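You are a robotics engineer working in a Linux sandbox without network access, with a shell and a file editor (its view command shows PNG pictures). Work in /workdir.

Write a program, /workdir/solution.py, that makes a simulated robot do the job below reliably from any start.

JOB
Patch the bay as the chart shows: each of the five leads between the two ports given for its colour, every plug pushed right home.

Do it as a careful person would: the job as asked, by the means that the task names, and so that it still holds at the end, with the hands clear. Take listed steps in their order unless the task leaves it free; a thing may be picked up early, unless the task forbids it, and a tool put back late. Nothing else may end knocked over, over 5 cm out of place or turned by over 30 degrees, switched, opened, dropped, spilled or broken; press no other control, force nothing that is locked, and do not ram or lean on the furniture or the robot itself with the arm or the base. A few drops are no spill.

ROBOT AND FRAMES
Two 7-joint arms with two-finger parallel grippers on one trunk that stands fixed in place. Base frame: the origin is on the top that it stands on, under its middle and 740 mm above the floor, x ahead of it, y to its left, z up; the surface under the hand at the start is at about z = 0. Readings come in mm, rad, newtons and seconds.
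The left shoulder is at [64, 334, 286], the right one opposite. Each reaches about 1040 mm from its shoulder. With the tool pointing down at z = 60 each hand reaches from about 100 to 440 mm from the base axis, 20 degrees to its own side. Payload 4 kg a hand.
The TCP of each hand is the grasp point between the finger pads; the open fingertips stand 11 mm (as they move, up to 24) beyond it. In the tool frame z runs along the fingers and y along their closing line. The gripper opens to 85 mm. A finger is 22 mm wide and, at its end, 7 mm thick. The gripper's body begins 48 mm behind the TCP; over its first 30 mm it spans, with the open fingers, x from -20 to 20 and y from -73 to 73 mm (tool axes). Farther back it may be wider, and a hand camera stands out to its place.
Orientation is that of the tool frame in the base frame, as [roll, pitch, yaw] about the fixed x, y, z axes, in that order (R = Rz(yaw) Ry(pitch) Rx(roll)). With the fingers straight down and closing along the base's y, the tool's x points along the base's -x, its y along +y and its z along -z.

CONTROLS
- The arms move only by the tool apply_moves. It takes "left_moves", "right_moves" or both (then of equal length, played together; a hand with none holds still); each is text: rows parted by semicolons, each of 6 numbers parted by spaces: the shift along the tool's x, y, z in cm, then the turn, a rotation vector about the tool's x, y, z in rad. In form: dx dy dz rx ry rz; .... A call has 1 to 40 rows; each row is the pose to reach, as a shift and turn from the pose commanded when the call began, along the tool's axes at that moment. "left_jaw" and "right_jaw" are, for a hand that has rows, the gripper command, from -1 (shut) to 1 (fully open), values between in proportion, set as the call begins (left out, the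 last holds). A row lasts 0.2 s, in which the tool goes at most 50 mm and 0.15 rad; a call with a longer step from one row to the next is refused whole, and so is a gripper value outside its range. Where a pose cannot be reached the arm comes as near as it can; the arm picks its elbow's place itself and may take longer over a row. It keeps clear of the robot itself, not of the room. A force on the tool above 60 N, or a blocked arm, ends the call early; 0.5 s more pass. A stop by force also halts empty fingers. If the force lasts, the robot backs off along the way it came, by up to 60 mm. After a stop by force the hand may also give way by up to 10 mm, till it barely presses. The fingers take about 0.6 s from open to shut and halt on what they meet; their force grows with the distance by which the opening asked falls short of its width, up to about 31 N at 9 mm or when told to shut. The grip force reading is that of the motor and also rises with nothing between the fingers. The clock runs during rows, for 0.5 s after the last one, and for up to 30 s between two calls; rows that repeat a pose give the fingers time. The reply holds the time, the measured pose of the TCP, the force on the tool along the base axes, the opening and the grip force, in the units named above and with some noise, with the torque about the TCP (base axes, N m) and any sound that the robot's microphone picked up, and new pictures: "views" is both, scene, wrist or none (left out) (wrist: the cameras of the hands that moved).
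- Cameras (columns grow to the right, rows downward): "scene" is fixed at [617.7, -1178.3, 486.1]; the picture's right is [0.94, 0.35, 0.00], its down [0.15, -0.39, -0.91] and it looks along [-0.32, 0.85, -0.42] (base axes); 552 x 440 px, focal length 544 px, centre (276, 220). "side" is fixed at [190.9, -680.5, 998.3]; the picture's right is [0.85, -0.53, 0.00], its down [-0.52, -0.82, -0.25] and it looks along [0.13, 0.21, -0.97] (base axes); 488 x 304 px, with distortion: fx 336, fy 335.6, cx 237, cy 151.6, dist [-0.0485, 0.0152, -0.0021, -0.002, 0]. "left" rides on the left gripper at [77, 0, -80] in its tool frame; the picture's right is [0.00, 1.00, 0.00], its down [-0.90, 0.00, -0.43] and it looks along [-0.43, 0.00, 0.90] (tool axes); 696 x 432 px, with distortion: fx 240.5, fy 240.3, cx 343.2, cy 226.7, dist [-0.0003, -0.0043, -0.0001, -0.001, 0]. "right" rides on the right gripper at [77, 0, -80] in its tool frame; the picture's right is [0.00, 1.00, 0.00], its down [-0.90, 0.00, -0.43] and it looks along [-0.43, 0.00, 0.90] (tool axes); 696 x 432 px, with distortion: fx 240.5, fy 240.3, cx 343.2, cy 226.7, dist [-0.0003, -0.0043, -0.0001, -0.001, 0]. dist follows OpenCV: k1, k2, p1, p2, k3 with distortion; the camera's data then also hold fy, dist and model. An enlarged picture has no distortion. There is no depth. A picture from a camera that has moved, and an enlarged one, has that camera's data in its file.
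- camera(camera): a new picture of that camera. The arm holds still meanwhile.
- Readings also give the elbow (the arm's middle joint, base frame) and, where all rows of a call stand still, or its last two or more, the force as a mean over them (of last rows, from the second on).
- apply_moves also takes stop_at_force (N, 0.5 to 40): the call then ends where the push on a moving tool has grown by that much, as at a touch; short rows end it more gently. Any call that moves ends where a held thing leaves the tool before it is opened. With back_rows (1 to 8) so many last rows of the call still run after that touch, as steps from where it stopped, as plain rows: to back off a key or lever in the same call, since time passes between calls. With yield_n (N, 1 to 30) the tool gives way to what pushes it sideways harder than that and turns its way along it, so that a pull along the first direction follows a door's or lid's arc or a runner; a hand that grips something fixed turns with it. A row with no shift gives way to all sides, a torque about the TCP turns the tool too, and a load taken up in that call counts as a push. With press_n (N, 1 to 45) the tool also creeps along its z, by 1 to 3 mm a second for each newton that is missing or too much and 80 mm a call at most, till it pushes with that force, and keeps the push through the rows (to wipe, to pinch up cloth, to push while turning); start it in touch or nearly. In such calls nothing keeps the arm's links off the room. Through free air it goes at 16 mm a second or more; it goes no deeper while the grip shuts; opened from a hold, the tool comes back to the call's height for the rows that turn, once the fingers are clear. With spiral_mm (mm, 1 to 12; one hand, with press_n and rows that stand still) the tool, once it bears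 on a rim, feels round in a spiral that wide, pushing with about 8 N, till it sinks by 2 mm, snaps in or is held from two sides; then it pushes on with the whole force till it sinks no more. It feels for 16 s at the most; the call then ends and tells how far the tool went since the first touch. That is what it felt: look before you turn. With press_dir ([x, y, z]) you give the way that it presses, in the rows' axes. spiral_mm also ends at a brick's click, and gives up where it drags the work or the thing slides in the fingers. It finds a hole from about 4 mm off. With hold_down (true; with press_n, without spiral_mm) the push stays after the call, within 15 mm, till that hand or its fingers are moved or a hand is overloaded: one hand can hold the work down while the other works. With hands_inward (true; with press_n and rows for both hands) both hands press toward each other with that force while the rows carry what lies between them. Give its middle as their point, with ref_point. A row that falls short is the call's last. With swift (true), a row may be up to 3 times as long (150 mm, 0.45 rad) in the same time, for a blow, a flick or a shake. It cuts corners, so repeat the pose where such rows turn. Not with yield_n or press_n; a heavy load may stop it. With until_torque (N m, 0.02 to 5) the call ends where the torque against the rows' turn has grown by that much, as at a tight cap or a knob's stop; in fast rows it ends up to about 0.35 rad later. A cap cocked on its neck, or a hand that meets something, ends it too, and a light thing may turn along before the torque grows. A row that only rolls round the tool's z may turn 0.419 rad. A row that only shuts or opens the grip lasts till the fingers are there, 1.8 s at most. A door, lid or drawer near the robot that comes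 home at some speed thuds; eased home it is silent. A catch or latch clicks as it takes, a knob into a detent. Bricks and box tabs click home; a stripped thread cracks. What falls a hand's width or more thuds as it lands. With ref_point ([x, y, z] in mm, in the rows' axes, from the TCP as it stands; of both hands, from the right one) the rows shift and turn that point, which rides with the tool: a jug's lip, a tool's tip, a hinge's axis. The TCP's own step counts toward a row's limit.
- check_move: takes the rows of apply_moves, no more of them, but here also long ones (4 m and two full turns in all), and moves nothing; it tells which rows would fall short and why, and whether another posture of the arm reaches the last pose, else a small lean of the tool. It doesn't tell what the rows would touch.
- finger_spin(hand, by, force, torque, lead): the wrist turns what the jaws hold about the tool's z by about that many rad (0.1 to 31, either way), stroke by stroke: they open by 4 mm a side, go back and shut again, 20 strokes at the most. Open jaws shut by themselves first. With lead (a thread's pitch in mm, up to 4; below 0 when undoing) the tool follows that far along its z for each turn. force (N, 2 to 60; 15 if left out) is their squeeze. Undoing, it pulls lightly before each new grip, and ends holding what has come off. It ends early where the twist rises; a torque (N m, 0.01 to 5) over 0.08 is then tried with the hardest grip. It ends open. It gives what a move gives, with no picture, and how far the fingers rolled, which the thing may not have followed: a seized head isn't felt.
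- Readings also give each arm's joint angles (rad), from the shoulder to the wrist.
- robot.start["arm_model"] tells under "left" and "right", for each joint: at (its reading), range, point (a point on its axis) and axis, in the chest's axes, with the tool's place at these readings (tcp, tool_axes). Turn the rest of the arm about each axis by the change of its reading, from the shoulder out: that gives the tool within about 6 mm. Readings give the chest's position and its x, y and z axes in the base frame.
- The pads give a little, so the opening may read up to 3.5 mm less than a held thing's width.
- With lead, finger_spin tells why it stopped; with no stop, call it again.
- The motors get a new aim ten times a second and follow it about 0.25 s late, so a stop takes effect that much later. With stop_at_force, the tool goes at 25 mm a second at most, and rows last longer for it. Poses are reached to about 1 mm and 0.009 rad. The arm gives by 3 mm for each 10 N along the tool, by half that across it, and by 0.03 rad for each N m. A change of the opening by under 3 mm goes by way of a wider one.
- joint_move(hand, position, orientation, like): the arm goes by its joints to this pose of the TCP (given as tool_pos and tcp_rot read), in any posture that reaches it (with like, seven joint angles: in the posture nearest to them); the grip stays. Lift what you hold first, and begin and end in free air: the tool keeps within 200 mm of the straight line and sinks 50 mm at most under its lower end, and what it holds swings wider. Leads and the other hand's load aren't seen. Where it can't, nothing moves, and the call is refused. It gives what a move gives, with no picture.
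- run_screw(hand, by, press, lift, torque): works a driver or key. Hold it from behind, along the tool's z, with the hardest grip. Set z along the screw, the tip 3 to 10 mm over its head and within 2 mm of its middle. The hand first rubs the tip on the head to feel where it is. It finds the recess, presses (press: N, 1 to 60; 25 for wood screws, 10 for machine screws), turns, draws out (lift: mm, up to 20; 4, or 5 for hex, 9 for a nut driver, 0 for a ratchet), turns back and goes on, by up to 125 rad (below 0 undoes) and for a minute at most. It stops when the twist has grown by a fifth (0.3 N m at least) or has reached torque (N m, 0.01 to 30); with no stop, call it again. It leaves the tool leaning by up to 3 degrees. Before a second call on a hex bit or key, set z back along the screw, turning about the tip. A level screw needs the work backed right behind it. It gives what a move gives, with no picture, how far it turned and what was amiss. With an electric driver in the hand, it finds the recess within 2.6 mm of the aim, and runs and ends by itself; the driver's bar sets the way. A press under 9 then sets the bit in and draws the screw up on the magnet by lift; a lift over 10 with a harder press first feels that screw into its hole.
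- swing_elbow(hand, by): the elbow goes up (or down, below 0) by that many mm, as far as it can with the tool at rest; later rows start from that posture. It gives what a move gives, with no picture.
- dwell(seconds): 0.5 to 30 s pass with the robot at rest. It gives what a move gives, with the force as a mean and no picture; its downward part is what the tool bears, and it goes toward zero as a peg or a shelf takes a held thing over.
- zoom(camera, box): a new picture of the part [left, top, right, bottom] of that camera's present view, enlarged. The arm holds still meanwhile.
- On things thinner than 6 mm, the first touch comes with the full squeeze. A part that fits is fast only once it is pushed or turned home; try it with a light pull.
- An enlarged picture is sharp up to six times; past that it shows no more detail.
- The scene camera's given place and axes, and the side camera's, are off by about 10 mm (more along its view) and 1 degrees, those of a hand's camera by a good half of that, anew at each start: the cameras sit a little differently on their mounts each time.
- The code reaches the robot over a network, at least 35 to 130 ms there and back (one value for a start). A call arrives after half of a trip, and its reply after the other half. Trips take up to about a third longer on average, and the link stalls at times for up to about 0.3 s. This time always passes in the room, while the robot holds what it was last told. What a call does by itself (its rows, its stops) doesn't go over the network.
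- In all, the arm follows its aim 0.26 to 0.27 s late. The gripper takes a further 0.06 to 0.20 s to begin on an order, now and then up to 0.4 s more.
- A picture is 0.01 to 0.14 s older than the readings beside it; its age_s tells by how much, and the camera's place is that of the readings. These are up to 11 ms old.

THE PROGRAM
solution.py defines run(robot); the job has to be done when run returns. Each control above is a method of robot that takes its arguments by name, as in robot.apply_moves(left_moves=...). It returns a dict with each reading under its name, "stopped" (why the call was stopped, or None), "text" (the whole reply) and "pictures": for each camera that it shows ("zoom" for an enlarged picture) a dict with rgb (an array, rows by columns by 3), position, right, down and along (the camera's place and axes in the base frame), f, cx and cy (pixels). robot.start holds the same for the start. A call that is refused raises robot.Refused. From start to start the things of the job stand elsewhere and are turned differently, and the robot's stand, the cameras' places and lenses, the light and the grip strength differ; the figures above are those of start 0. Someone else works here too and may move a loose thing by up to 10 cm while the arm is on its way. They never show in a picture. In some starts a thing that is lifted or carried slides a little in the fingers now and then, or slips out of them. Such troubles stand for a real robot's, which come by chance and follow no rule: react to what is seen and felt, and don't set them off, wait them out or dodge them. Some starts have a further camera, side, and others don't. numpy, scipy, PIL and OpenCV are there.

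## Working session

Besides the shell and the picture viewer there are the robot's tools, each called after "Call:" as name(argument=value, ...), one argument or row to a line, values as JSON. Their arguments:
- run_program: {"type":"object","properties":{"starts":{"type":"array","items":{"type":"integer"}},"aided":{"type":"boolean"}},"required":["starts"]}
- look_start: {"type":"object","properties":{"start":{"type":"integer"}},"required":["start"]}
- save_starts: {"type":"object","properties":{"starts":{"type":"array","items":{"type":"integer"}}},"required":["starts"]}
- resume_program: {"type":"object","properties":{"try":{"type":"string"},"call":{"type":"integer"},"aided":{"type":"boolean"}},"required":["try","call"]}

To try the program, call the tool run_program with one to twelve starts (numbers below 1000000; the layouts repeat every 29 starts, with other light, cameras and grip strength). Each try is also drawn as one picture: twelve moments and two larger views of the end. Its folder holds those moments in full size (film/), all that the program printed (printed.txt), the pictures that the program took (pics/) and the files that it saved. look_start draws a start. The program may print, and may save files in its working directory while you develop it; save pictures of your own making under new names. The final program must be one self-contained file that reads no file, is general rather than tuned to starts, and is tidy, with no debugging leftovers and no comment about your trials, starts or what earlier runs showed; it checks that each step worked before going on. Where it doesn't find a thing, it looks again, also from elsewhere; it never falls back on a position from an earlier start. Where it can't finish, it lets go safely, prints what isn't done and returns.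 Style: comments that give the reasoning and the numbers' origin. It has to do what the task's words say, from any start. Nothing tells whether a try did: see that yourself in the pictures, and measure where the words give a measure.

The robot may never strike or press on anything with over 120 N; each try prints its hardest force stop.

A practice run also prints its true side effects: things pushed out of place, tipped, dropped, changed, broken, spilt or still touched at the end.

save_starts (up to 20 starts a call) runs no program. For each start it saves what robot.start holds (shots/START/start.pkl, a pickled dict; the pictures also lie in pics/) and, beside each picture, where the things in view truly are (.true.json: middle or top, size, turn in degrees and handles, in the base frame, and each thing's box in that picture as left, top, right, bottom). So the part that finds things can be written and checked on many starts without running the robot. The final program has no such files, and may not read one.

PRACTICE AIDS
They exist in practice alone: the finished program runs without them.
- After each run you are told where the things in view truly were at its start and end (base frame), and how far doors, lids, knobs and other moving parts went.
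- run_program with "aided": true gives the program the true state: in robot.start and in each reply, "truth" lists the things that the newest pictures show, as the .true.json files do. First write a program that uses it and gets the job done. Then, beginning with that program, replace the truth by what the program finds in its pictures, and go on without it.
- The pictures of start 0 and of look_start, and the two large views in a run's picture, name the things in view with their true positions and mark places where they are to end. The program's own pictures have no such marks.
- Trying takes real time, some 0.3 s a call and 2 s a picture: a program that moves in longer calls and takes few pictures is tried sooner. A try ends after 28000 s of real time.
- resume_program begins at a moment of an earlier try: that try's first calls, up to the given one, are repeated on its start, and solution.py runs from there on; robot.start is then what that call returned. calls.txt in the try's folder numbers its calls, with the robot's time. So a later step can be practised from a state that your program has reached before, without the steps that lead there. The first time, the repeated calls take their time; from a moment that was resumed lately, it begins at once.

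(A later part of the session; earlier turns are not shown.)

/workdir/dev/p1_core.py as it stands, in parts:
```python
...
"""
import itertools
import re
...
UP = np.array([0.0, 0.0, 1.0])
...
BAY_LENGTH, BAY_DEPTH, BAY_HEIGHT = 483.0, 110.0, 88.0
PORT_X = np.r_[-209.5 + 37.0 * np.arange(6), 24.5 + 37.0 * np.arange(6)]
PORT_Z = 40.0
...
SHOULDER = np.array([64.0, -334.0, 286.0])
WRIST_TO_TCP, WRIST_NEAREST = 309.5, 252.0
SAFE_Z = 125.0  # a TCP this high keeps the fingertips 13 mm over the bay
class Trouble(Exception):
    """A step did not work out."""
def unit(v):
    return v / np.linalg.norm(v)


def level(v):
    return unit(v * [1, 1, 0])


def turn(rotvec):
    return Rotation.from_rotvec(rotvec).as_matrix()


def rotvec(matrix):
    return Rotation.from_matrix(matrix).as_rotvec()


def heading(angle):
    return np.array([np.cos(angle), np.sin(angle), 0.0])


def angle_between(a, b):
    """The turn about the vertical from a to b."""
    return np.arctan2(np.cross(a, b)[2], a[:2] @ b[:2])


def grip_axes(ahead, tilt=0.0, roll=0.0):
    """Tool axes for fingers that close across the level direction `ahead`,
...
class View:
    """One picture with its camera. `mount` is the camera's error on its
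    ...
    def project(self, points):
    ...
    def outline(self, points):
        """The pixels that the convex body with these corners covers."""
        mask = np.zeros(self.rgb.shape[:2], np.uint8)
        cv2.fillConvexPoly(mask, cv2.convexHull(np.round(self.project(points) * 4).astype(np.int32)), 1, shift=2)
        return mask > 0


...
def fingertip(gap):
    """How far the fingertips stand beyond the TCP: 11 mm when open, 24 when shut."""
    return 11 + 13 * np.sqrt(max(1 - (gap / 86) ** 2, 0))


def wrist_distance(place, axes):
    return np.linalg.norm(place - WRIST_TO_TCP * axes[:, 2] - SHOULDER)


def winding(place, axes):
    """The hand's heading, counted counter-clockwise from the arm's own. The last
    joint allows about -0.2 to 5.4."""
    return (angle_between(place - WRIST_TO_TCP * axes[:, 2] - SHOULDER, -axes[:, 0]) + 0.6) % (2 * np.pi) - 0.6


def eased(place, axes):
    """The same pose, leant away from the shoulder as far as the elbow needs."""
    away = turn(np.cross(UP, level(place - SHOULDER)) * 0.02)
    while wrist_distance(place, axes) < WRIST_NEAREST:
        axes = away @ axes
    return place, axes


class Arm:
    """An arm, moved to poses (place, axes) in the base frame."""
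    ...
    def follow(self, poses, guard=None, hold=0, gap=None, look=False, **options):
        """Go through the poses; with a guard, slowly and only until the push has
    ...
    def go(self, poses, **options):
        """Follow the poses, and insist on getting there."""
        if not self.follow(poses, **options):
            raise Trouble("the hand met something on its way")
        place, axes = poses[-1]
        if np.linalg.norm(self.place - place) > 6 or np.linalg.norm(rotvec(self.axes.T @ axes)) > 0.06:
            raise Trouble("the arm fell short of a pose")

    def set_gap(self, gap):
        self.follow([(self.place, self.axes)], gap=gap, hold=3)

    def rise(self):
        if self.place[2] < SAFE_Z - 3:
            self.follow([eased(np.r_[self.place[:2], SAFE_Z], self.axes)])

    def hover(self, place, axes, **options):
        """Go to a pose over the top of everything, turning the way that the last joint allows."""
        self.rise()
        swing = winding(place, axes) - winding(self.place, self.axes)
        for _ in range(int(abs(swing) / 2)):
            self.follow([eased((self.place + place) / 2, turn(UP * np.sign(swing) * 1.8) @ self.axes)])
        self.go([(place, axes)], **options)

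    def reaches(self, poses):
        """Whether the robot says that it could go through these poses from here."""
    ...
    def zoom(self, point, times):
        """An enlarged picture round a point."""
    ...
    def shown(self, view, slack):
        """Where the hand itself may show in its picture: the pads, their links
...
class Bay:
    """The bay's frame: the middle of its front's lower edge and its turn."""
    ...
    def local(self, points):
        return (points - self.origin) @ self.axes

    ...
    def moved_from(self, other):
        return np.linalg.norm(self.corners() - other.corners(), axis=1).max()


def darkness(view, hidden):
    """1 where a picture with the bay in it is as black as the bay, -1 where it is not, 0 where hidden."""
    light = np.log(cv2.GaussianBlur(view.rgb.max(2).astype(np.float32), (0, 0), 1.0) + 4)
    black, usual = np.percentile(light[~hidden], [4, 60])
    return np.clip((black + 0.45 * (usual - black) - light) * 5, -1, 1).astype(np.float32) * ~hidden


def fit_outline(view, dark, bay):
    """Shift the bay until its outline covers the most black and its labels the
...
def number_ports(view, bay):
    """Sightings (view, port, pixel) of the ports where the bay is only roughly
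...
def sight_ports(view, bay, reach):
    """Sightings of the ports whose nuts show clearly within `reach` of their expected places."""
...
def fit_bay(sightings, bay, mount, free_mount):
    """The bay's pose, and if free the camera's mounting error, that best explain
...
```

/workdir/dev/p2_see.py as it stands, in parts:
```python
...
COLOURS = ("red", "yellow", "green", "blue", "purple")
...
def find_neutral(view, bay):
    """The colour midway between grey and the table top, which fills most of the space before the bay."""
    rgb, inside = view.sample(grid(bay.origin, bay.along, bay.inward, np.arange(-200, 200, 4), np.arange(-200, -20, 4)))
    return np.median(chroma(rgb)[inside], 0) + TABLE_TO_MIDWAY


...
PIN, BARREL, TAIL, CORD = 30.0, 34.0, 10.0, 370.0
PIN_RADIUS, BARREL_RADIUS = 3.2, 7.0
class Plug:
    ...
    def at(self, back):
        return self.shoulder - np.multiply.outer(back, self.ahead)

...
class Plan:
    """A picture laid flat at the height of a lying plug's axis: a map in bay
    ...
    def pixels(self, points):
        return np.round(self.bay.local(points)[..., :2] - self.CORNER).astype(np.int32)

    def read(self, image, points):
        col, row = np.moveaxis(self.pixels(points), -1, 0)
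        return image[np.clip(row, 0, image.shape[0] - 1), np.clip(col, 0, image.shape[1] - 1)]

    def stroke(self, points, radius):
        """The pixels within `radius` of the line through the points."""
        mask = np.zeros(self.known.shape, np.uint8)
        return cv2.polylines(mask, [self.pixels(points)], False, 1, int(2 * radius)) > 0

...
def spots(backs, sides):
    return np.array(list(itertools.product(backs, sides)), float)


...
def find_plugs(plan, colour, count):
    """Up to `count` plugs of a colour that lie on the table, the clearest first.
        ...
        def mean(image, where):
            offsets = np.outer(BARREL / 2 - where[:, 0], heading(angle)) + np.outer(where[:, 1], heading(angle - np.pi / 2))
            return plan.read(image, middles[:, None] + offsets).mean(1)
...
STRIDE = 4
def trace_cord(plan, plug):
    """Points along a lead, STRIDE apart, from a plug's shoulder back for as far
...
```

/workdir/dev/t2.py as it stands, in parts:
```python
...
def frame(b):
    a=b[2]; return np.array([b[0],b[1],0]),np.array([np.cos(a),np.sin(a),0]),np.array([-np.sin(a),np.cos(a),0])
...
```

```bash
cd /workdir; cat > dev/p3_plan.py <<'EOF'


# ---------------------------------------------------------------- planning

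PAD, FINGER = 22.0, 7.0  # a fingertip's width and thickness
PLUG_GAP, CORD_GAP = 22.0, 13.0  # openings that leave 4 mm on either side of a barrel and of a cord
# (tilt, roll) of the hand, the liked ones first. A lifted plug's tip comes up by about 0.06,
# which a slight lean backwards makes up for. Past 0.2 of roll one pad misses the barrel.
LEANS = sorted(itertools.product((0.08, 0, -0.1, 0.2, -0.2, 0.35, -0.3, -0.4), (0, 0.1, -0.1, 0.2, -0.2)),
               key=lambda lean: abs(lean[0] - 0.08) + 2 * abs(lean[1]))


@functools.cache
def hand_points(gap):
    """Points that fill the hand, in the tool frame."""
    tip, half = fingertip(gap), gap / 2
    boxes = [(-11, 11, half, half + FINGER, tip - 6, tip, 5),  # x, y and z from and to, and the points' spacing
             (-11, 11, half, half + 14, tip - 38, tip - 6, 6),
             (-19.5, 19.5, 0, half + 20, tip - 45, tip - 36, 8),
             (-19.5, 19.5, 0, half + 32, -48, tip - 45, 8),
             (-20, 20, 0, 65, -78, -48, 12),
             (-68, 40, 0, 50, -135, -85, 25),
             (55, 100, 0, 25, -100, -65, 25)]  # the camera
    points = np.array([point for *ends, step in boxes for point in itertools.product(
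        *(np.linspace(low, high, int(np.ceil((high - low) / step)) + 1) for low, high in zip(ends[::2], ends[1::2])))])
    return np.r_[points, points * [1, -1, 1]]


def hand_room(bay, filled, place, axes, gap):
    """How far the hand stays from the bay, from the plugs in the `filled` ports and
    from the chart. All count as standing on the table, so this holds for the way down too."""
    x, y, z = bay.local(place + hand_points(round(gap)) @ axes.T).T
    blocks = [(0, BAY_LENGTH / 2, 0, BAY_DEPTH, BAY_HEIGHT), (0, 260, BAY_DEPTH + 15, 400, 340)]
    blocks += [(PORT_X[port], BARREL_RADIUS, -BARREL - TAIL, 0, PORT_Z + BARREL_RADIUS) for port in filled]
    return min(np.max([np.abs(x - middle) - half, near - y, y - far, z - top], 0).min()
               for middle, half, near, far, top in blocks)


def grip_pose(point, axes, gap, floor=0.8):
    """The pose with the point midway between the fingers and their lowest corner at the height `floor`."""
    corners = np.array([(x, y, fingertip(gap)) for x in (-PAD / 2, PAD / 2) for y in (-gap / 2 - FINGER, gap / 2 + FINGER)])
    height = floor - (corners @ axes[2]).min()
    return point + axes[:, 2] * (height - point[2]) / axes[2, 2], axes


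def arch(ports):
    """Where a finished lead will lie, in bay x and y: 40 mm straight out of both
    plugs, then a V with what is left of the cord."""
    left, right = PORT_X[ports[0]] + 12, PORT_X[ports[1]] - 12
    apex = -85 - np.sqrt(max((CORD / 2 - 45) ** 2 - ((right - left) / 2) ** 2, 0))
    corners = np.array([(left - 12, 0), (left - 12, -44), (left, -85), ((left + right) / 2, apex),
                        (right, -85), (right + 12, -44), (right + 12, 0)])
    return np.concatenate([np.linspace(a, b, 20) for a, b in zip(corners, corners[1:])]).astype(np.float32)


def lead_order(bay, chart, plugs):
    """The order of the leads in which the finished ones cover the waiting plugs least."""
    def cover(done, waiting):
        cost = 0.0
        for plug in plugs[waiting]:
            inside = cv2.pointPolygonTest(arch(chart[done]), tuple(bay.local(plug.at(22))[:2]), True)
            cost += np.clip((35 - abs(inside)) / 20, 0, 1) + 0.3 * (inside > 0)
        return cost

    costs = {pair: cover(*pair) for pair in itertools.permutations(plugs, 2)}
    return min(itertools.permutations(plugs), key=lambda order: sum(costs[pair] for pair in itertools.combinations(order, 2)))


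class Grip:
    """A pose at the table with its opening, and the poses that draw the lead free from there."""

    def __init__(self, point, pose, gap, draw):
        self.point, self.pose, self.gap, self.draw = point, pose, gap, draw


class Site:
    """The surroundings of one lying plug, and the ways to get hold of it."""

    def __init__(self, plan, filled, plug, others, failed):
        self.plan, self.bay, self.filled, self.plug, self.failed = plan, plan.bay, filled, plug, failed
        self.path = trace_cord(plan, plug)
        own = plan.stroke(plug.at(np.array([4, BARREL])), BARREL_RADIUS + 3) | plan.stroke(self.path, 5)
        self.crossing = (plan.labels >= 0) & ~(own & (plan.labels == plug.colour))
        taken = self.crossing | ~plan.known
        for other in others:  # pins have no colour, and a barrel is high enough to meet the pad's thicker backing
            taken |= plan.stroke(other.at(np.array([-PIN + 2, 0])), PIN_RADIUS + 1)
            taken |= plan.stroke(other.at(np.array([8, BARREL - 8])), BARREL_RADIUS + 3)
        self.space = cv2.distanceTransform((~taken).astype(np.uint8), cv2.DIST_L2, 3)
        self.table = cv2.distanceTransform((~plan.off_table).astype(np.uint8), cv2.DIST_L2, 3)

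    def free(self, point, ahead, gap):
        """How far everything else stays from the fingertips and the space between
        them. A cord that lay in there would be caught in the hand and carried along."""
        where = spots(np.linspace(-PAD / 2, PAD / 2, 7), np.linspace(-gap / 2 - FINGER, gap / 2 + FINGER, 11))
        return self.plan.read(self.space, point + where @ np.array([ahead, np.cross(ahead, UP)])).min()

    def allows(self, poses, gap):
        return all(wrist_distance(*pose) >= WRIST_NEAREST and -0.25 < winding(*pose) < 5.2 for pose in poses) and all(
            hand_room(self.bay, self.filled, *pose, gap) >= 3 for pose in poses)

    def tried(self, point):
        return any(np.linalg.norm((point - spot)[:2]) < 5 for spot in self.failed)

    def retreat(self, plug, back):
        """How far a plug must be drawn back before it is lifted, to come out from under what lies on its front."""
        ahead = np.arange(-PIN - 4, back - PAD / 2)
        covered = self.plan.read(self.crossing, plug.at(ahead)[:, None] + np.arange(-8, 9)[:, None] * plug.side).any(1)
        return ahead[covered].max() + PIN + 20 if covered.any() else 6.0

    def barrel_grips(self, plug, backs, leans):
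        """Grips from which this plug can go straight into a port, with their costs."""
        ahead = level(plug.ahead)
        if abs(angle_between(self.bay.inward, ahead)) > 2.3:
            return
        for back in backs:
            point = plug.at(back)
            free = self.free(point, ahead, PLUG_GAP)
            if free < 1.5 or self.tried(point):
                continue
            draw = -ahead * self.retreat(plug, back) + UP * 7
            for tilt, roll in leans:
                place, axes = grip_pose(point, grip_axes(ahead, tilt, roll), PLUG_GAP, max(0.8, point[2] - 14))
                if self.allows([(place, axes), (place + draw, axes)], PLUG_GAP):
                    cost = abs(back - 27) / 10 + 3 * abs(tilt - 0.08) + 6 * abs(roll) + max(7 - free, 0) / 3
                    yield cost, Grip(point, (place, axes), PLUG_GAP, [(place + draw, axes)])
                    break

    def pick_ups(self):
        """Grips of the barrel, the best first. With the pads 27 mm behind the shoulder
        they hold 18 mm of it, and the knuckles stay 7 mm off the bay when it is home."""
        if self.plug.score < 0.4:
            return []
        grips = self.barrel_grips(self.plug, (27, 30, 24, 21, 33, 18, 15, 12, 9), LEANS)
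        return [grip for _, grip in sorted(grips, key=lambda pair: pair[0])]

    def landing_cost(self, plug):
        """How awkward a plug would be to pick up if it lay there."""
        grips = list(self.barrel_grips(plug, (27,), [(0.08, 0), (-0.1, 0.1), (-0.3, 0), (-0.3, 0.15), (-0.3, -0.15)]))
        return ((grips[0][0] if grips else 6) + max(16 - self.free(plug.at(27), plug.ahead, PLUG_GAP), 0) / 6
                + (self.retreat(plug, 27) > 10) * 0.7 + max(35 - self.plan.read(self.table, plug.at(27)), 0) / 3)

    def tows(self):
        """Grips anywhere along the lead that slide the plug to a better place, the best
        first: a pull along the cord, and for a grip near the plug also a swing about its front."""
        options = []
        for index in range(5, len(self.path) - 3, 2):
            point, ahead = self.path[index], level(self.path[index - 3] - self.path[index + 3])
            near = index * STRIDE <= 60
            gap = PLUG_GAP if index * STRIDE < 56 else CORD_GAP
            free = self.free(point, ahead, gap)
            if free < 1 or self.tried(point) or self.plan.read(self.table, point) < 10:
                continue
            track = np.r_[self.path[:index], point - np.outer(np.arange(60) * STRIDE, ahead)]  # the plug follows its cord
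            for pull, swing in itertools.product(range(6, 42, 4), (0, 0.6, -0.6, 1.2, -1.2) if near else (0,)):
                shoulder, spin = track[pull], turn(UP * swing)
                landing = Plug(self.plug.colour, shoulder, spin @ level(shoulder - track[pull + 11]))
                pulled = point - ahead * pull * STRIDE
                cost = self.landing_cost(landing) + pull / 30 + index / 25 + 0.6 * abs(swing) + max(6 - free, 0) / 2
                options.append((cost, point, ahead, gap, pulled - point, shoulder + spin @ (pulled - shoulder) - point, spin))
        for _, point, ahead, gap, pull, end, spin in sorted(options, key=lambda option: option[0]):
            for (tilt, roll), sense in itertools.product(LEANS, (1, -1)):
                if gap == CORD_GAP and abs(roll) > 0.1:  # the higher pad would miss a cord
                    continue
                place, axes = grip_pose(point, grip_axes(sense * ahead, tilt, roll), gap)
                # Carried 7 mm high, the fingertips pass over the cords that lie on the table.
                draw = [(place + pull + UP * 7, axes), (place + end + UP * 7, spin @ axes), (place + end + UP, spin @ axes)]
                if self.allows([(place, axes), *draw], gap):
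                    yield Grip(point, (place, axes), gap, draw)
                    break
EOF
sed -i 's/^import itertools/import functools\nimport itertools/' dev/p1_core.py
cat > dev/p4_job.py <<'EOF'


# --------------------------------------------------------------------- job

TOUCH = 5.0  # N; five times the force reading's noise, and a third of what drags the bay
HOME_PUSH = 13.0  # N; a port resists with up to 10 N before it snaps
CARRY_Z = 75.0  # a carried plug's axis: the fingertips then pass 20 mm over the plugs in the ports
STAND_OFF = 11.0  # from the pin's tip to the port while aiming: the whole nut still shows past the pin
ROUNDS = 45


class Job:
    def __init__(self, robot):
        self.arm, self.spare = Arm(robot, "right"), Arm(robot, "left")
        self.bay = self.neutral = self.chart = None
        self.filled = {}  # port: the colour of the plug that is in it
        self.home = set()  # the ports whose plugs snapped or were seen to be home
        self.checked = False
        self.held = None  # the plug in the hand: its colour, and its shoulder and axis in the tool frame
        self.setbacks = dict.fromkeys(range(len(COLOURS)), 0)
        self.failed = []  # spots where a grip went wrong

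    # ---- getting to know the place

    def look_from(self, x, y, z, tilt, gap):
        """A picture with the TCP at these bay coordinates."""
        self.arm.hover(*eased(self.bay.point(x, y, z), grip_axes(self.bay.inward, tilt)), gap=gap, look=True)
        return self.arm.view

    def look_down_on(self, point):
        """A picture with the camera right above a point and the open fingers out of its way.
        At this tilt the camera is 50 mm behind the TCP and 220 mm high."""
        ahead = self.bay.inward
        ahead = turn(UP * max(0.1 - angle_between(point - SHOULDER, ahead), 0)) @ ahead  # spares the last joint
        self.arm.hover(*eased(np.r_[point[:2], SAFE_Z] + ahead * 50, grip_axes(ahead, -0.3)), gap=85, look=True)
        return self.arm.view

    def find_bay(self):
        """Find the bay from high up, and then again from right before it until two looks agree."""
        arm, last = self.arm, None
        elsewhere = itertools.cycle((-0.2, 0.3, -0.7))  # bearings from the shoulder
        for _ in range(8):
            found = find_bay(arm.view, arm.shown(arm.view, 8)) if arm.view else None
            if found and last and found.moved_from(last) < 25:
                self.bay = found
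                return
            if found:
                self.bay = last = found
                self.look_from(0, -80, 300, 0, 22)
            else:
                ahead = heading(next(elsewhere))
                arm.hover(SHOULDER * [1, 1, 0] + ahead * 340 + UP * 360, grip_axes(turn(UP * 0.4) @ ahead), gap=22, look=True)
        raise Trouble("the bay was not found")

    def calibrate(self):
        """Find the camera's error on its mount, together with the bay's exact pose,
        from the ports as seen with the hand turned about all three axes."""
        arm = self.arm
        sightings = number_ports(self.look_from(0, -60, 160, 0.2, 85), self.bay)
        if len(sightings) < 7:
            raise Trouble("too few of the ports showed")
        bay, arm.mount, _ = fit_bay(sightings, self.bay, np.zeros(6), True)
        sightings = sight_ports(arm.view, bay, 4)
        for x, y, z, tilt, roll, yaw in ((110, -60, 85, 0.4, 0, 0.5), (110, -60, 85, 0.1, -0.2, -0.5), (-80, -55, 90, 0.05, 0.35, 0)):
            arm.go([(bay.point(x, y, z), turn(UP * yaw) @ grip_axes(bay.inward, tilt, roll))], guard=TOUCH, look=True, hold=2)
            sightings += sight_ports(arm.view, bay, 12)
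            bay, arm.mount, miss = fit_bay(sightings, bay, arm.mount, True)
        if len(sightings) < 16 or miss > 0.5:
            raise Trouble("the looks at the ports did not agree")
        self.bay = bay

    def sight_bay(self):
        """Renew the bay's exact pose from the nuts of the empty ports."""
        for x in (0, 60, -60):
            sightings = sight_ports(self.look_from(x, -60, 160, 0.2, 85), self.bay, 12)
            if len(sightings) >= 2:
                self.bay = fit_bay(sightings, self.bay, self.arm.mount, False)[0]
                return

    def read_chart(self):
        """The chart stands behind the bay, with its drawing about 200 mm back and 130 mm up."""
        for x, y, times in ((0, -20, 1.7), (40, 20, 1.4), (-40, -60, 1.7), (0, 0, 1.1)):
            self.look_from(x, y, 290, 0.6, 85)
            middle = self.bay.point(0, 200, 130)
            view = self.arm.zoom(middle, times)
            chart = read_chart(view, self.neutral, view.project(middle + self.bay.along) - view.project(middle))
            if chart:
                return chart
        raise Trouble("the chart could not be read")

    def get_ready(self):
        spare = self.spare  # the left hand starts over the right one's working space
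        lifted = np.r_[spare.place[:2], max(spare.place[2], 420)]
        spare.follow([(lifted, spare.axes), (np.array([380.0, 260.0, lifted[2]]), spare.axes)])
        self.find_bay()
        self.neutral = find_neutral(self.arm.view, self.bay)
        chart = self.read_chart()
        self.calibrate()
        self.chart = chart
        for colour, (first, second) in chart.items():
            print(f"chart: {COLOURS[colour]} between ports {first + 1} and {second + 1}")

    def open_ports(self, colour):
        return [port for port in self.chart[colour] if port not in self.filled]

    def map(self, view, around=None):
        """The plan of the table in a picture just taken, and the loose plugs of each unfinished lead."""
        hidden = self.arm.shown(view, 2) | view.outline(self.bay.corners())
        for port, colour in self.filled.items():
            hidden |= Plug(colour, self.bay.port(port), self.bay.inward).shown(view, 2)
        plan = Plan(view, self.bay, self.neutral, hidden, around)
        return plan, {colour: find_plugs(plan, colour, len(self.open_ports(colour)))
                      for colour in self.chart if self.open_ports(colour)}

    def survey(self, x, y):
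        """Look over the whole table, after making sure that the bay is still where it was."""
        for _ in range(2):
            view = self.look_from(x, y, 270, -0.25, PLUG_GAP)
            seen = fit_outline(view, darkness(view, self.arm.shown(view, 3)), self.bay)
            if seen and seen.moved_from(self.bay) < 7:  # the outline is good to about 3 mm
                break
            print("the bay has moved")
            self.find_bay()
            self.sight_bay()
        else:
            view = self.look_from(x, y, 270, -0.25, PLUG_GAP)
        return self.map(view)

    # ---- choosing and taking a plug

    def choose(self):
        """The plan, and the next lead's plugs with their ports in the order to try them."""
        for x, y in ((-40, -30), (-170, 0), (140, -60), (0, -130)):
            plan, plugs = self.survey(x, y)
            # Finish a lead once begun, but let one that keeps giving trouble wait.
            order = sorted(lead_order(self.bay, self.chart, plugs),
                           key=lambda colour: (self.setbacks[colour] // 4, len(self.open_ports(colour))))
            colour = order[0]
            ports, found = self.open_ports(colour), plugs[colour]
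            if len(found) == len(ports):
                break
        else:
            if not found:
                self.setbacks[colour] += 2
                raise Trouble(f"no {COLOURS[colour]} plug was found")
            return plan, [(found[0], min(ports, key=lambda port: np.linalg.norm(self.bay.port(port) - found[0].shoulder)))]

        def x_of(plug):
            return self.bay.local(plug.at(BARREL + TAIL))[0]

        # The left plug goes to the left port, or the cord would get a loop. The longer trip
        # comes first: it opens the lead and leaves the other plug well away from the bay.
        pairs = sorted(zip(sorted(found, key=x_of), ports), key=lambda pair: -abs(x_of(pair[0]) - PORT_X[pair[1]]))
        if len(pairs) == 2 and (x_of(pairs[1][0]) - x_of(pairs[0][0])) * (PORT_X[pairs[1][1]] - x_of(pairs[0][0])) < 0:
            del pairs[1]  # that one would have to cross its own lead's other end
        return plan, pairs

    def examine(self, plug, around):
        """Look closely at a plug and what lies round it."""
        plan, plugs = self.map(self.look_down_on(plug.at(30)), around)
        near = [other for other in plugs[plug.colour] if np.linalg.norm(other.at(17) - plug.at(17)) < 20]
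        if not near:
            raise Trouble(f"the {COLOURS[plug.colour]} plug is not where it was seen")
        found = min(near, key=lambda other: np.linalg.norm(other.at(17) - plug.at(17)))
        fitted = fit_plug(self.arm.zoom(found.at(17), 3), self.neutral, [found], (5, 5, 1.5, 0.2, 0.03))
        if fitted.score < 0.4:
            fitted.shoulder, fitted.ahead = found.shoulder, found.ahead
        others = [other for lead in plugs.values() for other in lead if other is not found]
        return Site(plan, self.filled, Plug(plug.colour, fitted.shoulder, fitted.ahead, fitted.score), others, self.failed)

    def first_in_reach(self, grips):
        for grip in itertools.islice(grips, 6):
            above = eased(np.r_[grip.pose[0][:2], SAFE_Z], grip.pose[1])
            if self.arm.reaches([above, grip.pose, *grip.draw]):
                return grip
        return None

    def close_on(self, grip):
        """Come down on a grip from above and shut the fingers."""
        arm, (place, axes) = self.arm, grip.pose
        arm.hover(np.r_[place[:2], SAFE_Z], axes, gap=grip.gap, hold=2)
        # The stop above the plug takes out what the way down missed.
        if arm.follow([(place + UP * 18, axes)], guard=TOUCH - 1):
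            arm.follow([(place - UP * 1.5, axes)], guard=TOUCH - 1)
        if arm.place[2] > place[2] + 2 or np.linalg.norm((arm.place - place)[:2]) > 4:
            self.failed.append(grip.point)
            raise Trouble("the fingers came down on something")
        arm.follow([(np.r_[place[:2], arm.place[2] + 0.6], axes)], gap=0, hold=4)

    def tow(self, grip):
        arm = self.arm
        self.close_on(grip)
        if arm.gap < 1.5:
            self.failed.append(grip.point)
            raise Trouble("the fingers closed on nothing")
        if not arm.follow(grip.draw, guard=TOUCH):
            arm.follow([(grip.pose[0] * 0.15 + arm.place * 0.85, arm.axes)], guard=TOUCH)  # take the strain off
        self.let_go()

    def held_plug(self):
        colour, shoulder, ahead = self.held
        return Plug(colour, self.arm.place + self.arm.axes @ shoulder, self.arm.axes @ ahead)

    def see_held(self, view, guess):
        """Renew where the plug sits in the hand; it may have slid or tipped between the pads."""
        arm = self.arm
        guesses = []
        for pitch, slid in itertools.product((0, 0.25, -0.25), (0, 6, -6, 12, -12)):
            ahead = turn(guess.side * pitch) @ guess.ahead
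            guesses.append(Plug(guess.colour, guess.at(BARREL / 2 + slid) + ahead * BARREL / 2, ahead))
        plug = fit_plug(view, self.neutral, guesses, (5, 0.7, 2.5, 0.02, 0.1))
        if not 11 < arm.gap < 16 or plug.score < 0.35:  # a gripped barrel reads 14, a cord 3.5
            raise Trouble(f"the hand does not hold the {COLOURS[guess.colour]} plug by its barrel")
        self.held = (plug.colour, arm.axes.T @ (plug.shoulder - arm.place), arm.axes.T @ plug.ahead)

    def pick_up(self, plug, grip):
        arm = self.arm
        self.close_on(grip)
        try:
            self.see_held(arm.zoom(plug.at(10), 4), plug)
        except Trouble:
            self.failed.append(grip.point)
            raise

    # ---- plugging in

    def pose_at_port(self, port, depth):
        """The pose that has the held plug in line with a port and its pin's tip `depth` inside."""
        _, shoulder, ahead = self.held
        side = unit(np.cross([0, 0, 1.0], ahead))
        plug_axes = np.c_[ahead, side, np.cross(ahead, side)]  # in the tool frame; the third one points down
        for roll in np.arange(0, 0.6, 0.05):  # a plug is round, so the wrist may lean aside, away from the shoulder
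            axes = turn(self.bay.inward * roll) @ np.c_[self.bay.inward, self.bay.along, -UP] @ plug_axes.T
            outermost = self.bay.port(port) - self.bay.inward * (PIN + STAND_OFF) - axes @ shoulder
            if wrist_distance(outermost, axes) > WRIST_NEAREST + 3:
                break
        return outermost + self.bay.inward * (STAND_OFF + depth), axes

    def carry(self, grip, port):
        """Draw the held plug free and take it before its port. If its cord catches, lay it down again."""
        arm, bay = self.arm, self.bay
        goal, axes = self.pose_at_port(port, -STAND_OFF)
        drawn, turned = grip.draw[-1]
        lifted = np.r_[drawn[:2], CARRY_Z + 17]
        # The pin swings 57 mm round the fingers, so the hand only turns when that far from the front.
        out = lifted - bay.inward * max(bay.local(lifted)[1] + 70, 0)
        route = [*grip.draw, eased(lifted, turned), eased(out, turned)]
        spin, count = rotvec(axes @ turned.T), int(np.linalg.norm(goal - out) / 50) + 2
        for share in np.arange(1, count + 1) / count:
            route.append(eased(out + (goal + UP * (CARRY_Z - PORT_Z) - out) * share, turn(spin * share) @ turned))
        if arm.follow(route, guard=TOUCH) and arm.follow([(goal, axes)], guard=TOUCH):
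            return
        if arm.gap < 11:
            raise Trouble("the plug slipped out of the fingers")
        nearest = int(np.argmin([np.linalg.norm(place - arm.place) for place, _ in route]))
        arm.follow([*route[:nearest][::-1], (drawn - UP * 5, turned)], guard=TOUCH)
        raise Trouble("the cord caught on something")

    def aim(self, port):
        """See both the plug in the hand and the port's nut in one picture, and line them up."""
        arm, bay = self.arm, self.bay
        view = arm.zoom(self.held_plug().at(-5), 3.5)
        self.see_held(view, self.held_plug())
        nuts = [nut for nut in find_nuts(view, bay, 9, (port,)) if np.hypot(nut[0] - PORT_X[port], nut[1] - PORT_Z) < 9]
        if nuts:
            x, z, _ = max(nuts, key=lambda nut: nut[2])
            ray = bay.point(x, 0, z) - view.place
            shift = view.place + ray * (PORT_Z - view.place[2]) / ray[2] - bay.port(port)
            self.bay = Bay(*(bay.numbers + np.r_[shift[:2], 0]))
        for _ in range(3):
            place, axes = self.pose_at_port(port, -4)
            arm.go([(place, axes)], guard=TOUCH, hold=1)
            if np.linalg.norm(np.cross(arm.place - place, bay.inward)) < 0.9:
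                break

    def depth(self, port):
        return (self.held_plug().shoulder - self.bay.port(port)) @ self.bay.inward + PIN

    def push_home(self, port):
        """Push the held plug on until it snaps, as far as the hand's own bulk allows, and let go."""
        arm = self.arm
        deepest = PIN + 8  # the arm and the pads give way by a few mm under the push
        while deepest > 0 and hand_room(self.bay, (), *self.pose_at_port(port, deepest), arm.gap) < -1.5 * (deepest > PIN):
            deepest -= 1
        for depth in (PIN + 3, PIN + 5.5, PIN + 8):
            guard = max(HOME_PUSH + arm.force @ self.bay.inward, 3)
            arm.follow([self.pose_at_port(port, min(depth, deepest))], guard=guard, hold=1)
            if arm.snapped:
                self.home.add(port)
            if arm.snapped or arm.stopped or depth >= deepest:
                break
        self.filled[port] = self.held[0]
        self.let_go()

    def plug_in(self, port):
        arm = self.arm
        for _ in range(3):
            self.aim(port)
            arm.follow([self.pose_at_port(port, 13)], guard=8)
            if self.depth(port) > 9:
                return self.push_home(port)
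            arm.go([self.pose_at_port(port, -STAND_OFF)], guard=HOME_PUSH)
        place, axes = self.pose_at_port(port, -70)
        arm.follow([eased(place, axes), eased(np.r_[place[:2], 26], axes)], guard=TOUCH)
        raise Trouble(f"the plug did not go into port {port + 1}")

    def let_go(self):
        """Open just enough to be free, since other plugs stand close by, and draw the fingers up."""
        arm = self.arm
        self.held = None
        if arm.place[2] < SAFE_Z - 3:
            if arm.gap < 17:
                arm.set_gap(arm.gap + 7)
            arm.follow([(arm.place - arm.axes[:, 2] * 22, arm.axes)], guard=TOUCH)
            arm.rise()

    def next_plug(self):
        around, pairs = self.choose()
        colour = pairs[0][0].colour
        self.setbacks[colour] += 1  # taken back if all goes well
        sites = []
        for plug, port in pairs:
            sites.append(self.examine(plug, around))
            # After two tries that came to nothing, a change of place is the best bet.
            grip = self.first_in_reach(sites[-1].pick_ups()) if self.setbacks[colour] % 4 != 3 else None
            if grip:
                self.pick_up(sites[-1].plug, grip)
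                self.carry(grip, port)
                self.plug_in(port)
                print(f"{COLOURS[colour]} plug put into port {port + 1}")
                self.setbacks[colour] = 0
                return
        for site in sites:
            grip = self.first_in_reach(site.tows())
            if grip:
                print(f"towing a {COLOURS[colour]} plug into the open")
                return self.tow(grip)
        raise Trouble(f"there is no way to get hold of a {COLOURS[colour]} plug")

    # ---- making sure

    def inspect(self, ports):
        """The plugs that are seen from above in these neighbouring ports."""
        middle = self.bay.point(np.mean(PORT_X[ports]), -50, PORT_Z)
        self.look_down_on(middle)
        view = self.arm.zoom(middle + self.bay.inward * 25, 2.2)
        plugs = {}
        for port in ports:
            guesses = [Plug(self.filled[port], self.bay.port(port) - self.bay.inward * out, self.bay.inward)
                       for out in (0, 5, 10, 15, 20)]
            plugs[port] = fit_plug(view, self.neutral, guesses, (5, 1.5, 0.7, 0.05, 0.02))
        return plugs

    def make_sure(self, port):
        """Look at a plug that did not snap, and if it stands out, grip it afresh and push again."""
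        arm, bay = self.arm, self.bay
        plug = self.inspect([port])[port]
        if plug.score < 0.35:
            del self.filled[port]
            raise Trouble(f"the plug is not in port {port + 1}")
        for roll in np.arange(0, 0.6, 0.05):
            axes = grip_axes(bay.inward, 0.08, roll)
            place = plug.at(28) - axes[:, 2] * 16
            if wrist_distance(place, axes) > WRIST_NEAREST:
                break
        above = place - axes[:, 2] * (SAFE_Z - place[2]) / -axes[2, 2]
        arm.hover(above, axes, gap=PLUG_GAP, hold=2)
        arm.go([(place - axes[:, 2] * 18, axes)], guard=TOUCH - 1)
        arm.go([(place, axes)], guard=TOUCH - 1)
        arm.set_gap(0)
        if not 11 < arm.gap < 16:
            raise Trouble(f"the fingers missed the plug in port {port + 1}")
        self.held = (plug.colour, arm.axes.T @ (plug.shoulder - arm.place), arm.axes.T @ bay.inward)
        self.push_home(port)
        if port not in self.home and self.is_home(port, self.inspect([port])[port]):
            self.home.add(port)

    def is_home(self, port, plug):
        return plug.score >= 0.35 and (plug.shoulder - self.bay.port(port)) @ self.bay.inward > -1.5

    def check_all(self):
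        self.sight_bay()
        ports = sorted(self.filled)
        for group in np.array_split(ports, 3):
            for port, plug in self.inspect(list(group)).items():
                if not self.is_home(port, plug):
                    self.home.discard(port)
        self.checked = len(self.home) == len(ports)

    def step(self):
        if self.chart is None:
            self.get_ready()
        elif set(self.filled) - self.home:
            self.make_sure(min(set(self.filled) - self.home))
        elif any(self.open_ports(colour) for colour in self.chart):
            self.next_plug()
        else:
            self.check_all()

    def report(self):
        if self.checked:
            print("done: all ten plugs are home")
        elif self.chart is None:
            print("not done: nothing was plugged in")
        else:
            for colour, ports in self.chart.items():
                for port in set(ports) - self.home:
                    print(f"not done: the {COLOURS[colour]} plug is not home in port {port + 1}")


def run(robot):
    job = Job(robot)
    for _ in range(ROUNDS):
        try:
            job.step()
        except (Trouble, robot.Refused) as trouble:
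            print(trouble)
            job.let_go()
        if job.checked:
            break
    job.let_go()
    job.arm.follow([eased(np.r_[job.arm.place[:2], max(job.arm.place[2], 220)], job.arm.axes)])
    job.report()
EOF
cat > dev/dbg.py <<'EOF'


# ---- development hooks (not part of the final file)
import pickle, sys, time, traceback
np.set_printoptions(suppress=True, linewidth=200, precision=1)
DBG = dict(job=None, n=0, k=0)
LOGF = open('log.txt', 'w')
_print = print
def log(*a):
    _print(*a, file=LOGF); LOGF.flush()
def print(*a):
    log('>>', *a); DBG.setdefault('said', []).append(' '.join(str(x) for x in a))
def loc(p):
    j = DBG['job']
    return j.bay.local(p) if j and j.bay else p
def pl(p):
    b = DBG['job'].bay
    return f"{COLOURS[p.colour]} {b.local(p.shoulder)} hd {np.degrees(angle_between(b.inward, p.ahead)):.0f} pitch {p.ahead[2]:.2f} sc {p.score:.2f}"
_take = Arm.take
def take(self, reply):
    _take(self, reply)
    j = DBG['job']
    if j and j.bay and self.side == 'right':
        who = [f.name for f in traceback.extract_stack() if f.name not in ('follow', 'go', 'take', 'run', 'step', '<module>', 'wrap') and 'solution' in f.filename][-2:]
        h = re.search(r'heard:.*', reply['text'])
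        log(f"   {reply['clock']:.0f}s {'/'.join(who)} at {loc(self.place)} F {self.force @ j.bay.axes} gap {self.gap:.1f} j7 {reply['right_joint angles'][6]:.2f}",
            (self.stopped or '')[:110], h.group(0) if h else '')
Arm.take = take
def dump(tag, **kw):
    DBG['k'] += 1
    j = DBG['job']
    kw.update(bay=j.bay.numbers, neutral=j.neutral, filled=dict(j.filled), place=j.arm.place, axes=j.arm.axes, gap=j.arm.gap, mount=j.arm.mount)
    for key, v in list(kw.items()):
        if isinstance(v, View):
            d = dict(v.__dict__); d['rgb'] = cv2.imencode('.png', d['rgb'])[1]; kw[key] = d
        if isinstance(v, Plug): kw[key] = (v.colour, v.shoulder, v.ahead, v.score)
    pickle.dump(kw, open(f"d{DBG['k']:03d}_{tag}.pkl", 'wb'))
    return DBG['k']
def after(cls, name, fn):
    old = getattr(cls, name)
    def wrap(self, *a, **k):
        r = old(self, *a, **k); fn(self, r, *a, **k); return r
    setattr(cls, name, wrap)
def _map(self, r, view, around=None):
    k = dump('look' if around is not None else 'survey', view=view)
    log('MAP', k, 'look' if around is not None else 'survey', '; '.join(pl(p) for l in r[1].values() for p in l) if around is None else '')
    im = r[0].rgb[..., ::-1].copy(); im[~r[0].known] //= 2
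    for l in r[1].values():
        for p in l: cv2.polylines(im, [r[0].pixels(p.at(np.array([-30, 0])))], False, (255, 255, 255), 1)
    DBG['im'] = im
    if around is None: cv2.imwrite(f's{k:03d}.jpg', im[::-1])
after(Job, 'map', _map)
after(Job, 'examine', lambda s, r, *a: log('EXAMINE', pl(r.plug), 'path', len(r.path) * 4))
after(Job, 'choose', lambda s, r: log('CHOOSE', [(pl(p), int(port) + 1) for p, port in r[1]], s.setbacks))
after(Job, 'calibrate', lambda s, r: log('CAL', s.bay.numbers * [1, 1, 57.3], s.arm.mount * [1, 1, 1, 1000, 1000, 1000]))
after(Job, 'inspect', lambda s, r, ports: [log('INSPECT', port + 1, pl(p), 'dx %.1f' % (loc(p.shoulder)[0] - PORT_X[port])) for port, p in r.items()])
def _reach(self, r, poses):
    if not r: log('   out of reach', loc(poses[1][0]), 'wind %.2f' % winding(*poses[1]), 'wrist %.0f' % wrist_distance(*poses[1]))
after(Arm, 'reaches', _reach)
def _first(self, g, grips):
    if g is None: return log('GRIP none')
    im = DBG['im']; P = lambda p: np.round(self.bay.local(np.array(p))[..., :2] - Plan.CORNER).astype(np.int32)
    ax = g.pose[1]; a = level(-ax[:, 0]); s = np.cross(a, UP)
    cv2.polylines(im, [P([g.point + a * i * 11 + s * k * (g.gap / 2 + 7) for i, k in ((1, 1), (1, -1), (-1, -1), (-1, 1))])], True, (0, 0, 0), 1)
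    cv2.polylines(im, [P([g.pose[0]] + [p for p, _ in g.draw])], False, (255, 255, 0), 1)
    cv2.imwrite(f"s{DBG['k']:03d}.jpg", im[::-1])
    log('GRIP', loc(g.point), 'hd %.0f tilt %.2f roll %.2f gap' % (np.degrees(angle_between(self.bay.inward, a)), ax[:, 2] @ a, -ax[:, 2] @ s), g.gap, 'draw', [loc(p) for p, _ in g.draw])
after(Job, 'first_in_reach', _first)
_see = Job.see_held
def see_held(self, view, guess):
    k = dump('held', view=view, guess=guess)
    _see(self, view, guess)
    log('HELD', k, self.held[1], 'pitch %.3f yaw %.3f' % (-self.held[2][2], self.held[2][1]), 'sc %.2f' % DBG['fit'].score, 'tip', loc(self.held_plug().at(-30)))
Job.see_held = see_held
_fit = fit_plug
def fit_plug(*a):
    DBG['fit'] = _fit(*a); return DBG['fit']
_aim = Job.aim
def aim(self, port):
    b = self.bay; _aim(self, port); log('AIM bay shift', b.local(self.bay.origin), 'nuts', DBG.get('nuts'))
Job.aim = aim
_nuts = find_nuts
def find_nuts(*a):
    r = _nuts(*a); DBG['nuts'] = (r * [1, 1, 100]).round().tolist(); return r
_push = Job.push_home
def push_home(self, port):
    log('PUSH', port + 1, 'depth %.1f' % self.depth(port)); _push(self, port)
Job.push_home = push_home
_init = Job.__init__
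def init(self, robot):
    _init(self, robot); DBG['job'] = self
Job.__init__ = init
_run = run
def run(robot):
    try:
        _run(robot)
    except Exception:
        log(traceback.format_exc()); DBG.setdefault('said', []).append('CRASH ' + traceback.format_exc()[-300:])
    said = [s for s in DBG['said'] if not s.startswith('chart') and 'put into' not in s]
    _print(' | '.join(said)[-500:])
EOF
cat > dev/build.sh <<'EOF'
#!/bin/bash
cd /workdir
cat dev/p1_core.py dev/p2_see.py dev/p3_plan.py dev/p4_job.py $([ "$1" = final ] || echo dev/dbg.py) > solution.py
python -m py_compile solution.py && wc -l solution.py
EOF
chmod +x dev/build.sh; dev/build.sh
cat > dev/lib.py <<'EOF'
import pickle,json,glob,time,sys,os
exec(''.join(open(f'/workdir/dev/{n}.py').read() for n in ('p1_core','p2_see','p3_plan','p4_job')))
np.set_printoptions(suppress=True,linewidth=200,precision=2)
def mk(d):
    v=View.__new__(View); v.__dict__.update(d)
    if v.rgb.ndim<3: v.rgb=cv2.imdecode(v.rgb,1)
    return v
def sheet(ims,cols,name):
    ims=list(ims)
    while len(ims)%cols: ims.append(ims[0]*0)
    cv2.imwrite('/workdir/pics/'+name,np.vstack([np.hstack(ims[r:r+cols]) for r in range(0,len(ims),cols)]))
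def load_pic(path,mount=np.zeros(6)):
    p=json.load(open(path[:-4]+'.json')); p['rgb']=cv2.imread(path)[...,::-1]
    return View(p,mount)
def fake(place,axes,gap):
    a=Arm.__new__(Arm); a.place,a.axes,a.gap=place,axes,gap; return a
CHART={0: [0, 7], 1: [1, 6], 2: [2, 9], 3: [3, 8], 4: [5, 10]}
def fakejob(d):
    j=Job.__new__(Job); j.arm=fake(d['place'],d['axes'],d['gap']); j.bay=Bay(*d['bay']); j.neutral=d['neutral']; j.filled=d['filled']; j.chart=CHART; j.failed=[]
    return j
EOF
cat > dev/t10.py <<'EOF'
exec(open('/workdir/dev/lib.py').read())
L,bn,m,neutral=pickle.load(open('runs/006_start14/log.pkl','rb'))
seq=((4,5),(4,10),(0,0),(0,7),(3,8),(3,3),(2,2),(2,9),(1,6),(1,1)); ok=(1,1,1,1,1,0,0,0,0,0)
filled={}; k=-1; ims=[]
for tag,v,z,p,R,g in L:
    d=dict(place=p,axes=R,gap=g,bay=bn,neutral=neutral,filled=filled)
    if tag=='survey':
        if k>=0 and ok[k]: filled[seq[k][1]]=seq[k][0]
        k+=1
        if k>9: break
        j=fakejob(d); t=time.time(); around,plugs=j.map(mk(v)); print('survey',k,round(time.time()-t,2),[COLOURS[c] for c in lead_order(j.bay,CHART,plugs)],{COLOURS[c]:[round(p.score,2) for p in l] for c,l in plugs.items()})
    if tag=='look':
        j=fakejob(d); v=mk(v); plan,pl=j.map(v,around); c=seq[k][0]
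        found=min(pl[c],key=lambda q:np.linalg.norm((q.at(17)-v.place)[:2]))
        f=fit_plug(mk(z),neutral,[found],(5,5,1.5,.2,.03))
        t=time.time(); site=Site(plan,filled,f,[o for l in pl.values() for o in l if o is not found],[])
        gs=site.pick_ups(); t1=time.time()-t; tw=next(site.tows(),None); t2=time.time()-t-t1
        print('  ',COLOURS[c],j.bay.local(f.shoulder),round(f.score,2),len(site.path)*4,len(gs),round(t1,2),round(t2,2))
        im=plan.rgb[...,::-1].copy(); im[~plan.known]//=2; im[plan.off_table,1]=0
        for q in plan.pixels(site.path): im[q[1],q[0]]=255
        for gr,col in ((gs[0] if gs else None,(0,0,0)),(tw,(255,255,0))):
            if gr is None: continue
            a=level(-gr.pose[1][:,0]); s=np.cross(a,UP)
            cv2.polylines(im,[plan.pixels(np.array([gr.point+a*i*11+s*kk*(gr.gap/2+7) for i,kk in ((1,1),(1,-1),(-1,-1),(-1,1))]))],True,col,1)
            cv2.polylines(im,[plan.pixels(np.array([gr.pose[0]]+[p for p,_ in gr.draw]))],False,col,1)
        ims.append(im[::-1][60:470,70:770])
sheet(ims[3:],2,'a.png')
EOF
python dev/t10.py
```

```text
1388 solution.py
survey 0 1.77 ['blue', 'purple', 'red', 'yellow', 'green'] {'red': [np.float64(1.5), np.float64(1.5)], 'yellow': [np.float64(1.5), np.float64(1.5)], 'green': [np.float64(1.5), np.float64(1.21)], 'blue': [np.float64(1.5), np.float64(1.49)], 'purple': [np.float64(1.5), np.float64(1.5)]}
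   purple [  13.   -100.78    7.93] 0.96 220 9 0.02 0.27
survey 1 1.71 ['red', 'yellow', 'blue', 'purple', 'green'] {'red': [np.float64(1.5), np.float64(1.5)], 'yellow': [np.float64(1.5), np.float64(1.49)], 'green': [np.float64(1.5), np.float64(1.19)], 'blue': [np.float64(1.5), np.float64(1.47)], 'purple': [np.float64(1.5)]}
   purple [-74.81 -30.65   8.3 ] 0.97 220 9 0.03 0.29
survey 2 1.24 ['red', 'yellow', 'blue', 'green'] {'red': [np.float64(1.5), np.float64(1.5)], 'yellow': [np.float64(1.28), np.float64(1.25)], 'green': [np.float64(1.5), np.float64(1.19)], 'blue': [np.float64(1.37), np.float64(1.32)]}
   red [-137.71 -125.86    7.85] 0.95 220 9 0.02 0.34
survey 3 1.12 ['red', 'yellow', 'blue', 'green'] {'red': [np.float64(1.42)], 'yellow': [np.float64(1.28), np.float64(1.26)], 'green': [np.float64(1.5), np.float64(1.19)], 'blue': [np.float64(1.37), np.float64(1.31)]}
   red [ -67.4  -101.97    8.13] 0.96 220 9 0.02 0.4
survey 4 0.99 ['yellow', 'blue', 'green'] {'yellow': [np.float64(1.28), np.float64(1.26)], 'green': [np.float64(1.5), np.float64(1.19)], 'blue': [np.float64(1.36), np.float64(1.33)]}
   blue [ 100.9  -109.07    8.07] 0.77 220 0 0.02 0.14
survey 5 0.91 ['blue', 'yellow', 'green'] {'yellow': [np.float64(1.28), np.float64(1.22)], 'green': [np.float64(1.5), np.float64(1.19)], 'blue': [np.float64(0.97)]}
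   blue [  7.79 -69.33   6.49] 0.67 220 0 0.02 0.2
survey 6 0.93 ['blue', 'yellow', 'green'] {'yellow': [np.float64(1.27), np.float64(1.16)], 'green': [np.float64(1.5), np.float64(1.19)], 'blue': [np.float64(1.12)]}
   green [-278.77   20.98    8.15] 0.97 220 0 0.09 0.47
survey 7 0.8 ['blue', 'yellow', 'green'] {'yellow': [np.float64(1.28), np.float64(1.15)], 'green': [np.float64(1.5), np.float64(1.48)], 'blue': [np.float64(1.15)]}
   green [-113.97  -49.42    8.24] 0.96 220 9 0.02 0.29
survey 8 0.8 ['blue', 'green', 'yellow'] {'yellow': [np.float64(1.3), np.float64(1.26)], 'green': [np.float64(1.48), np.float64(1.39)], 'blue': [np.float64(1.11)]}
   yellow [157.94 -59.36   7.74] 0.77 104 0 0.01 0.06
survey 9 0.75 ['green', 'blue', 'yellow'] {'yellow': [np.float64(1.32), np.float64(1.29)], 'green': [np.float64(1.49), np.float64(1.23)], 'blue': [np.float64(1.12)]}
   yellow [164.56 -48.55   7.24] 0.68 112 0 0.01 0.04
```

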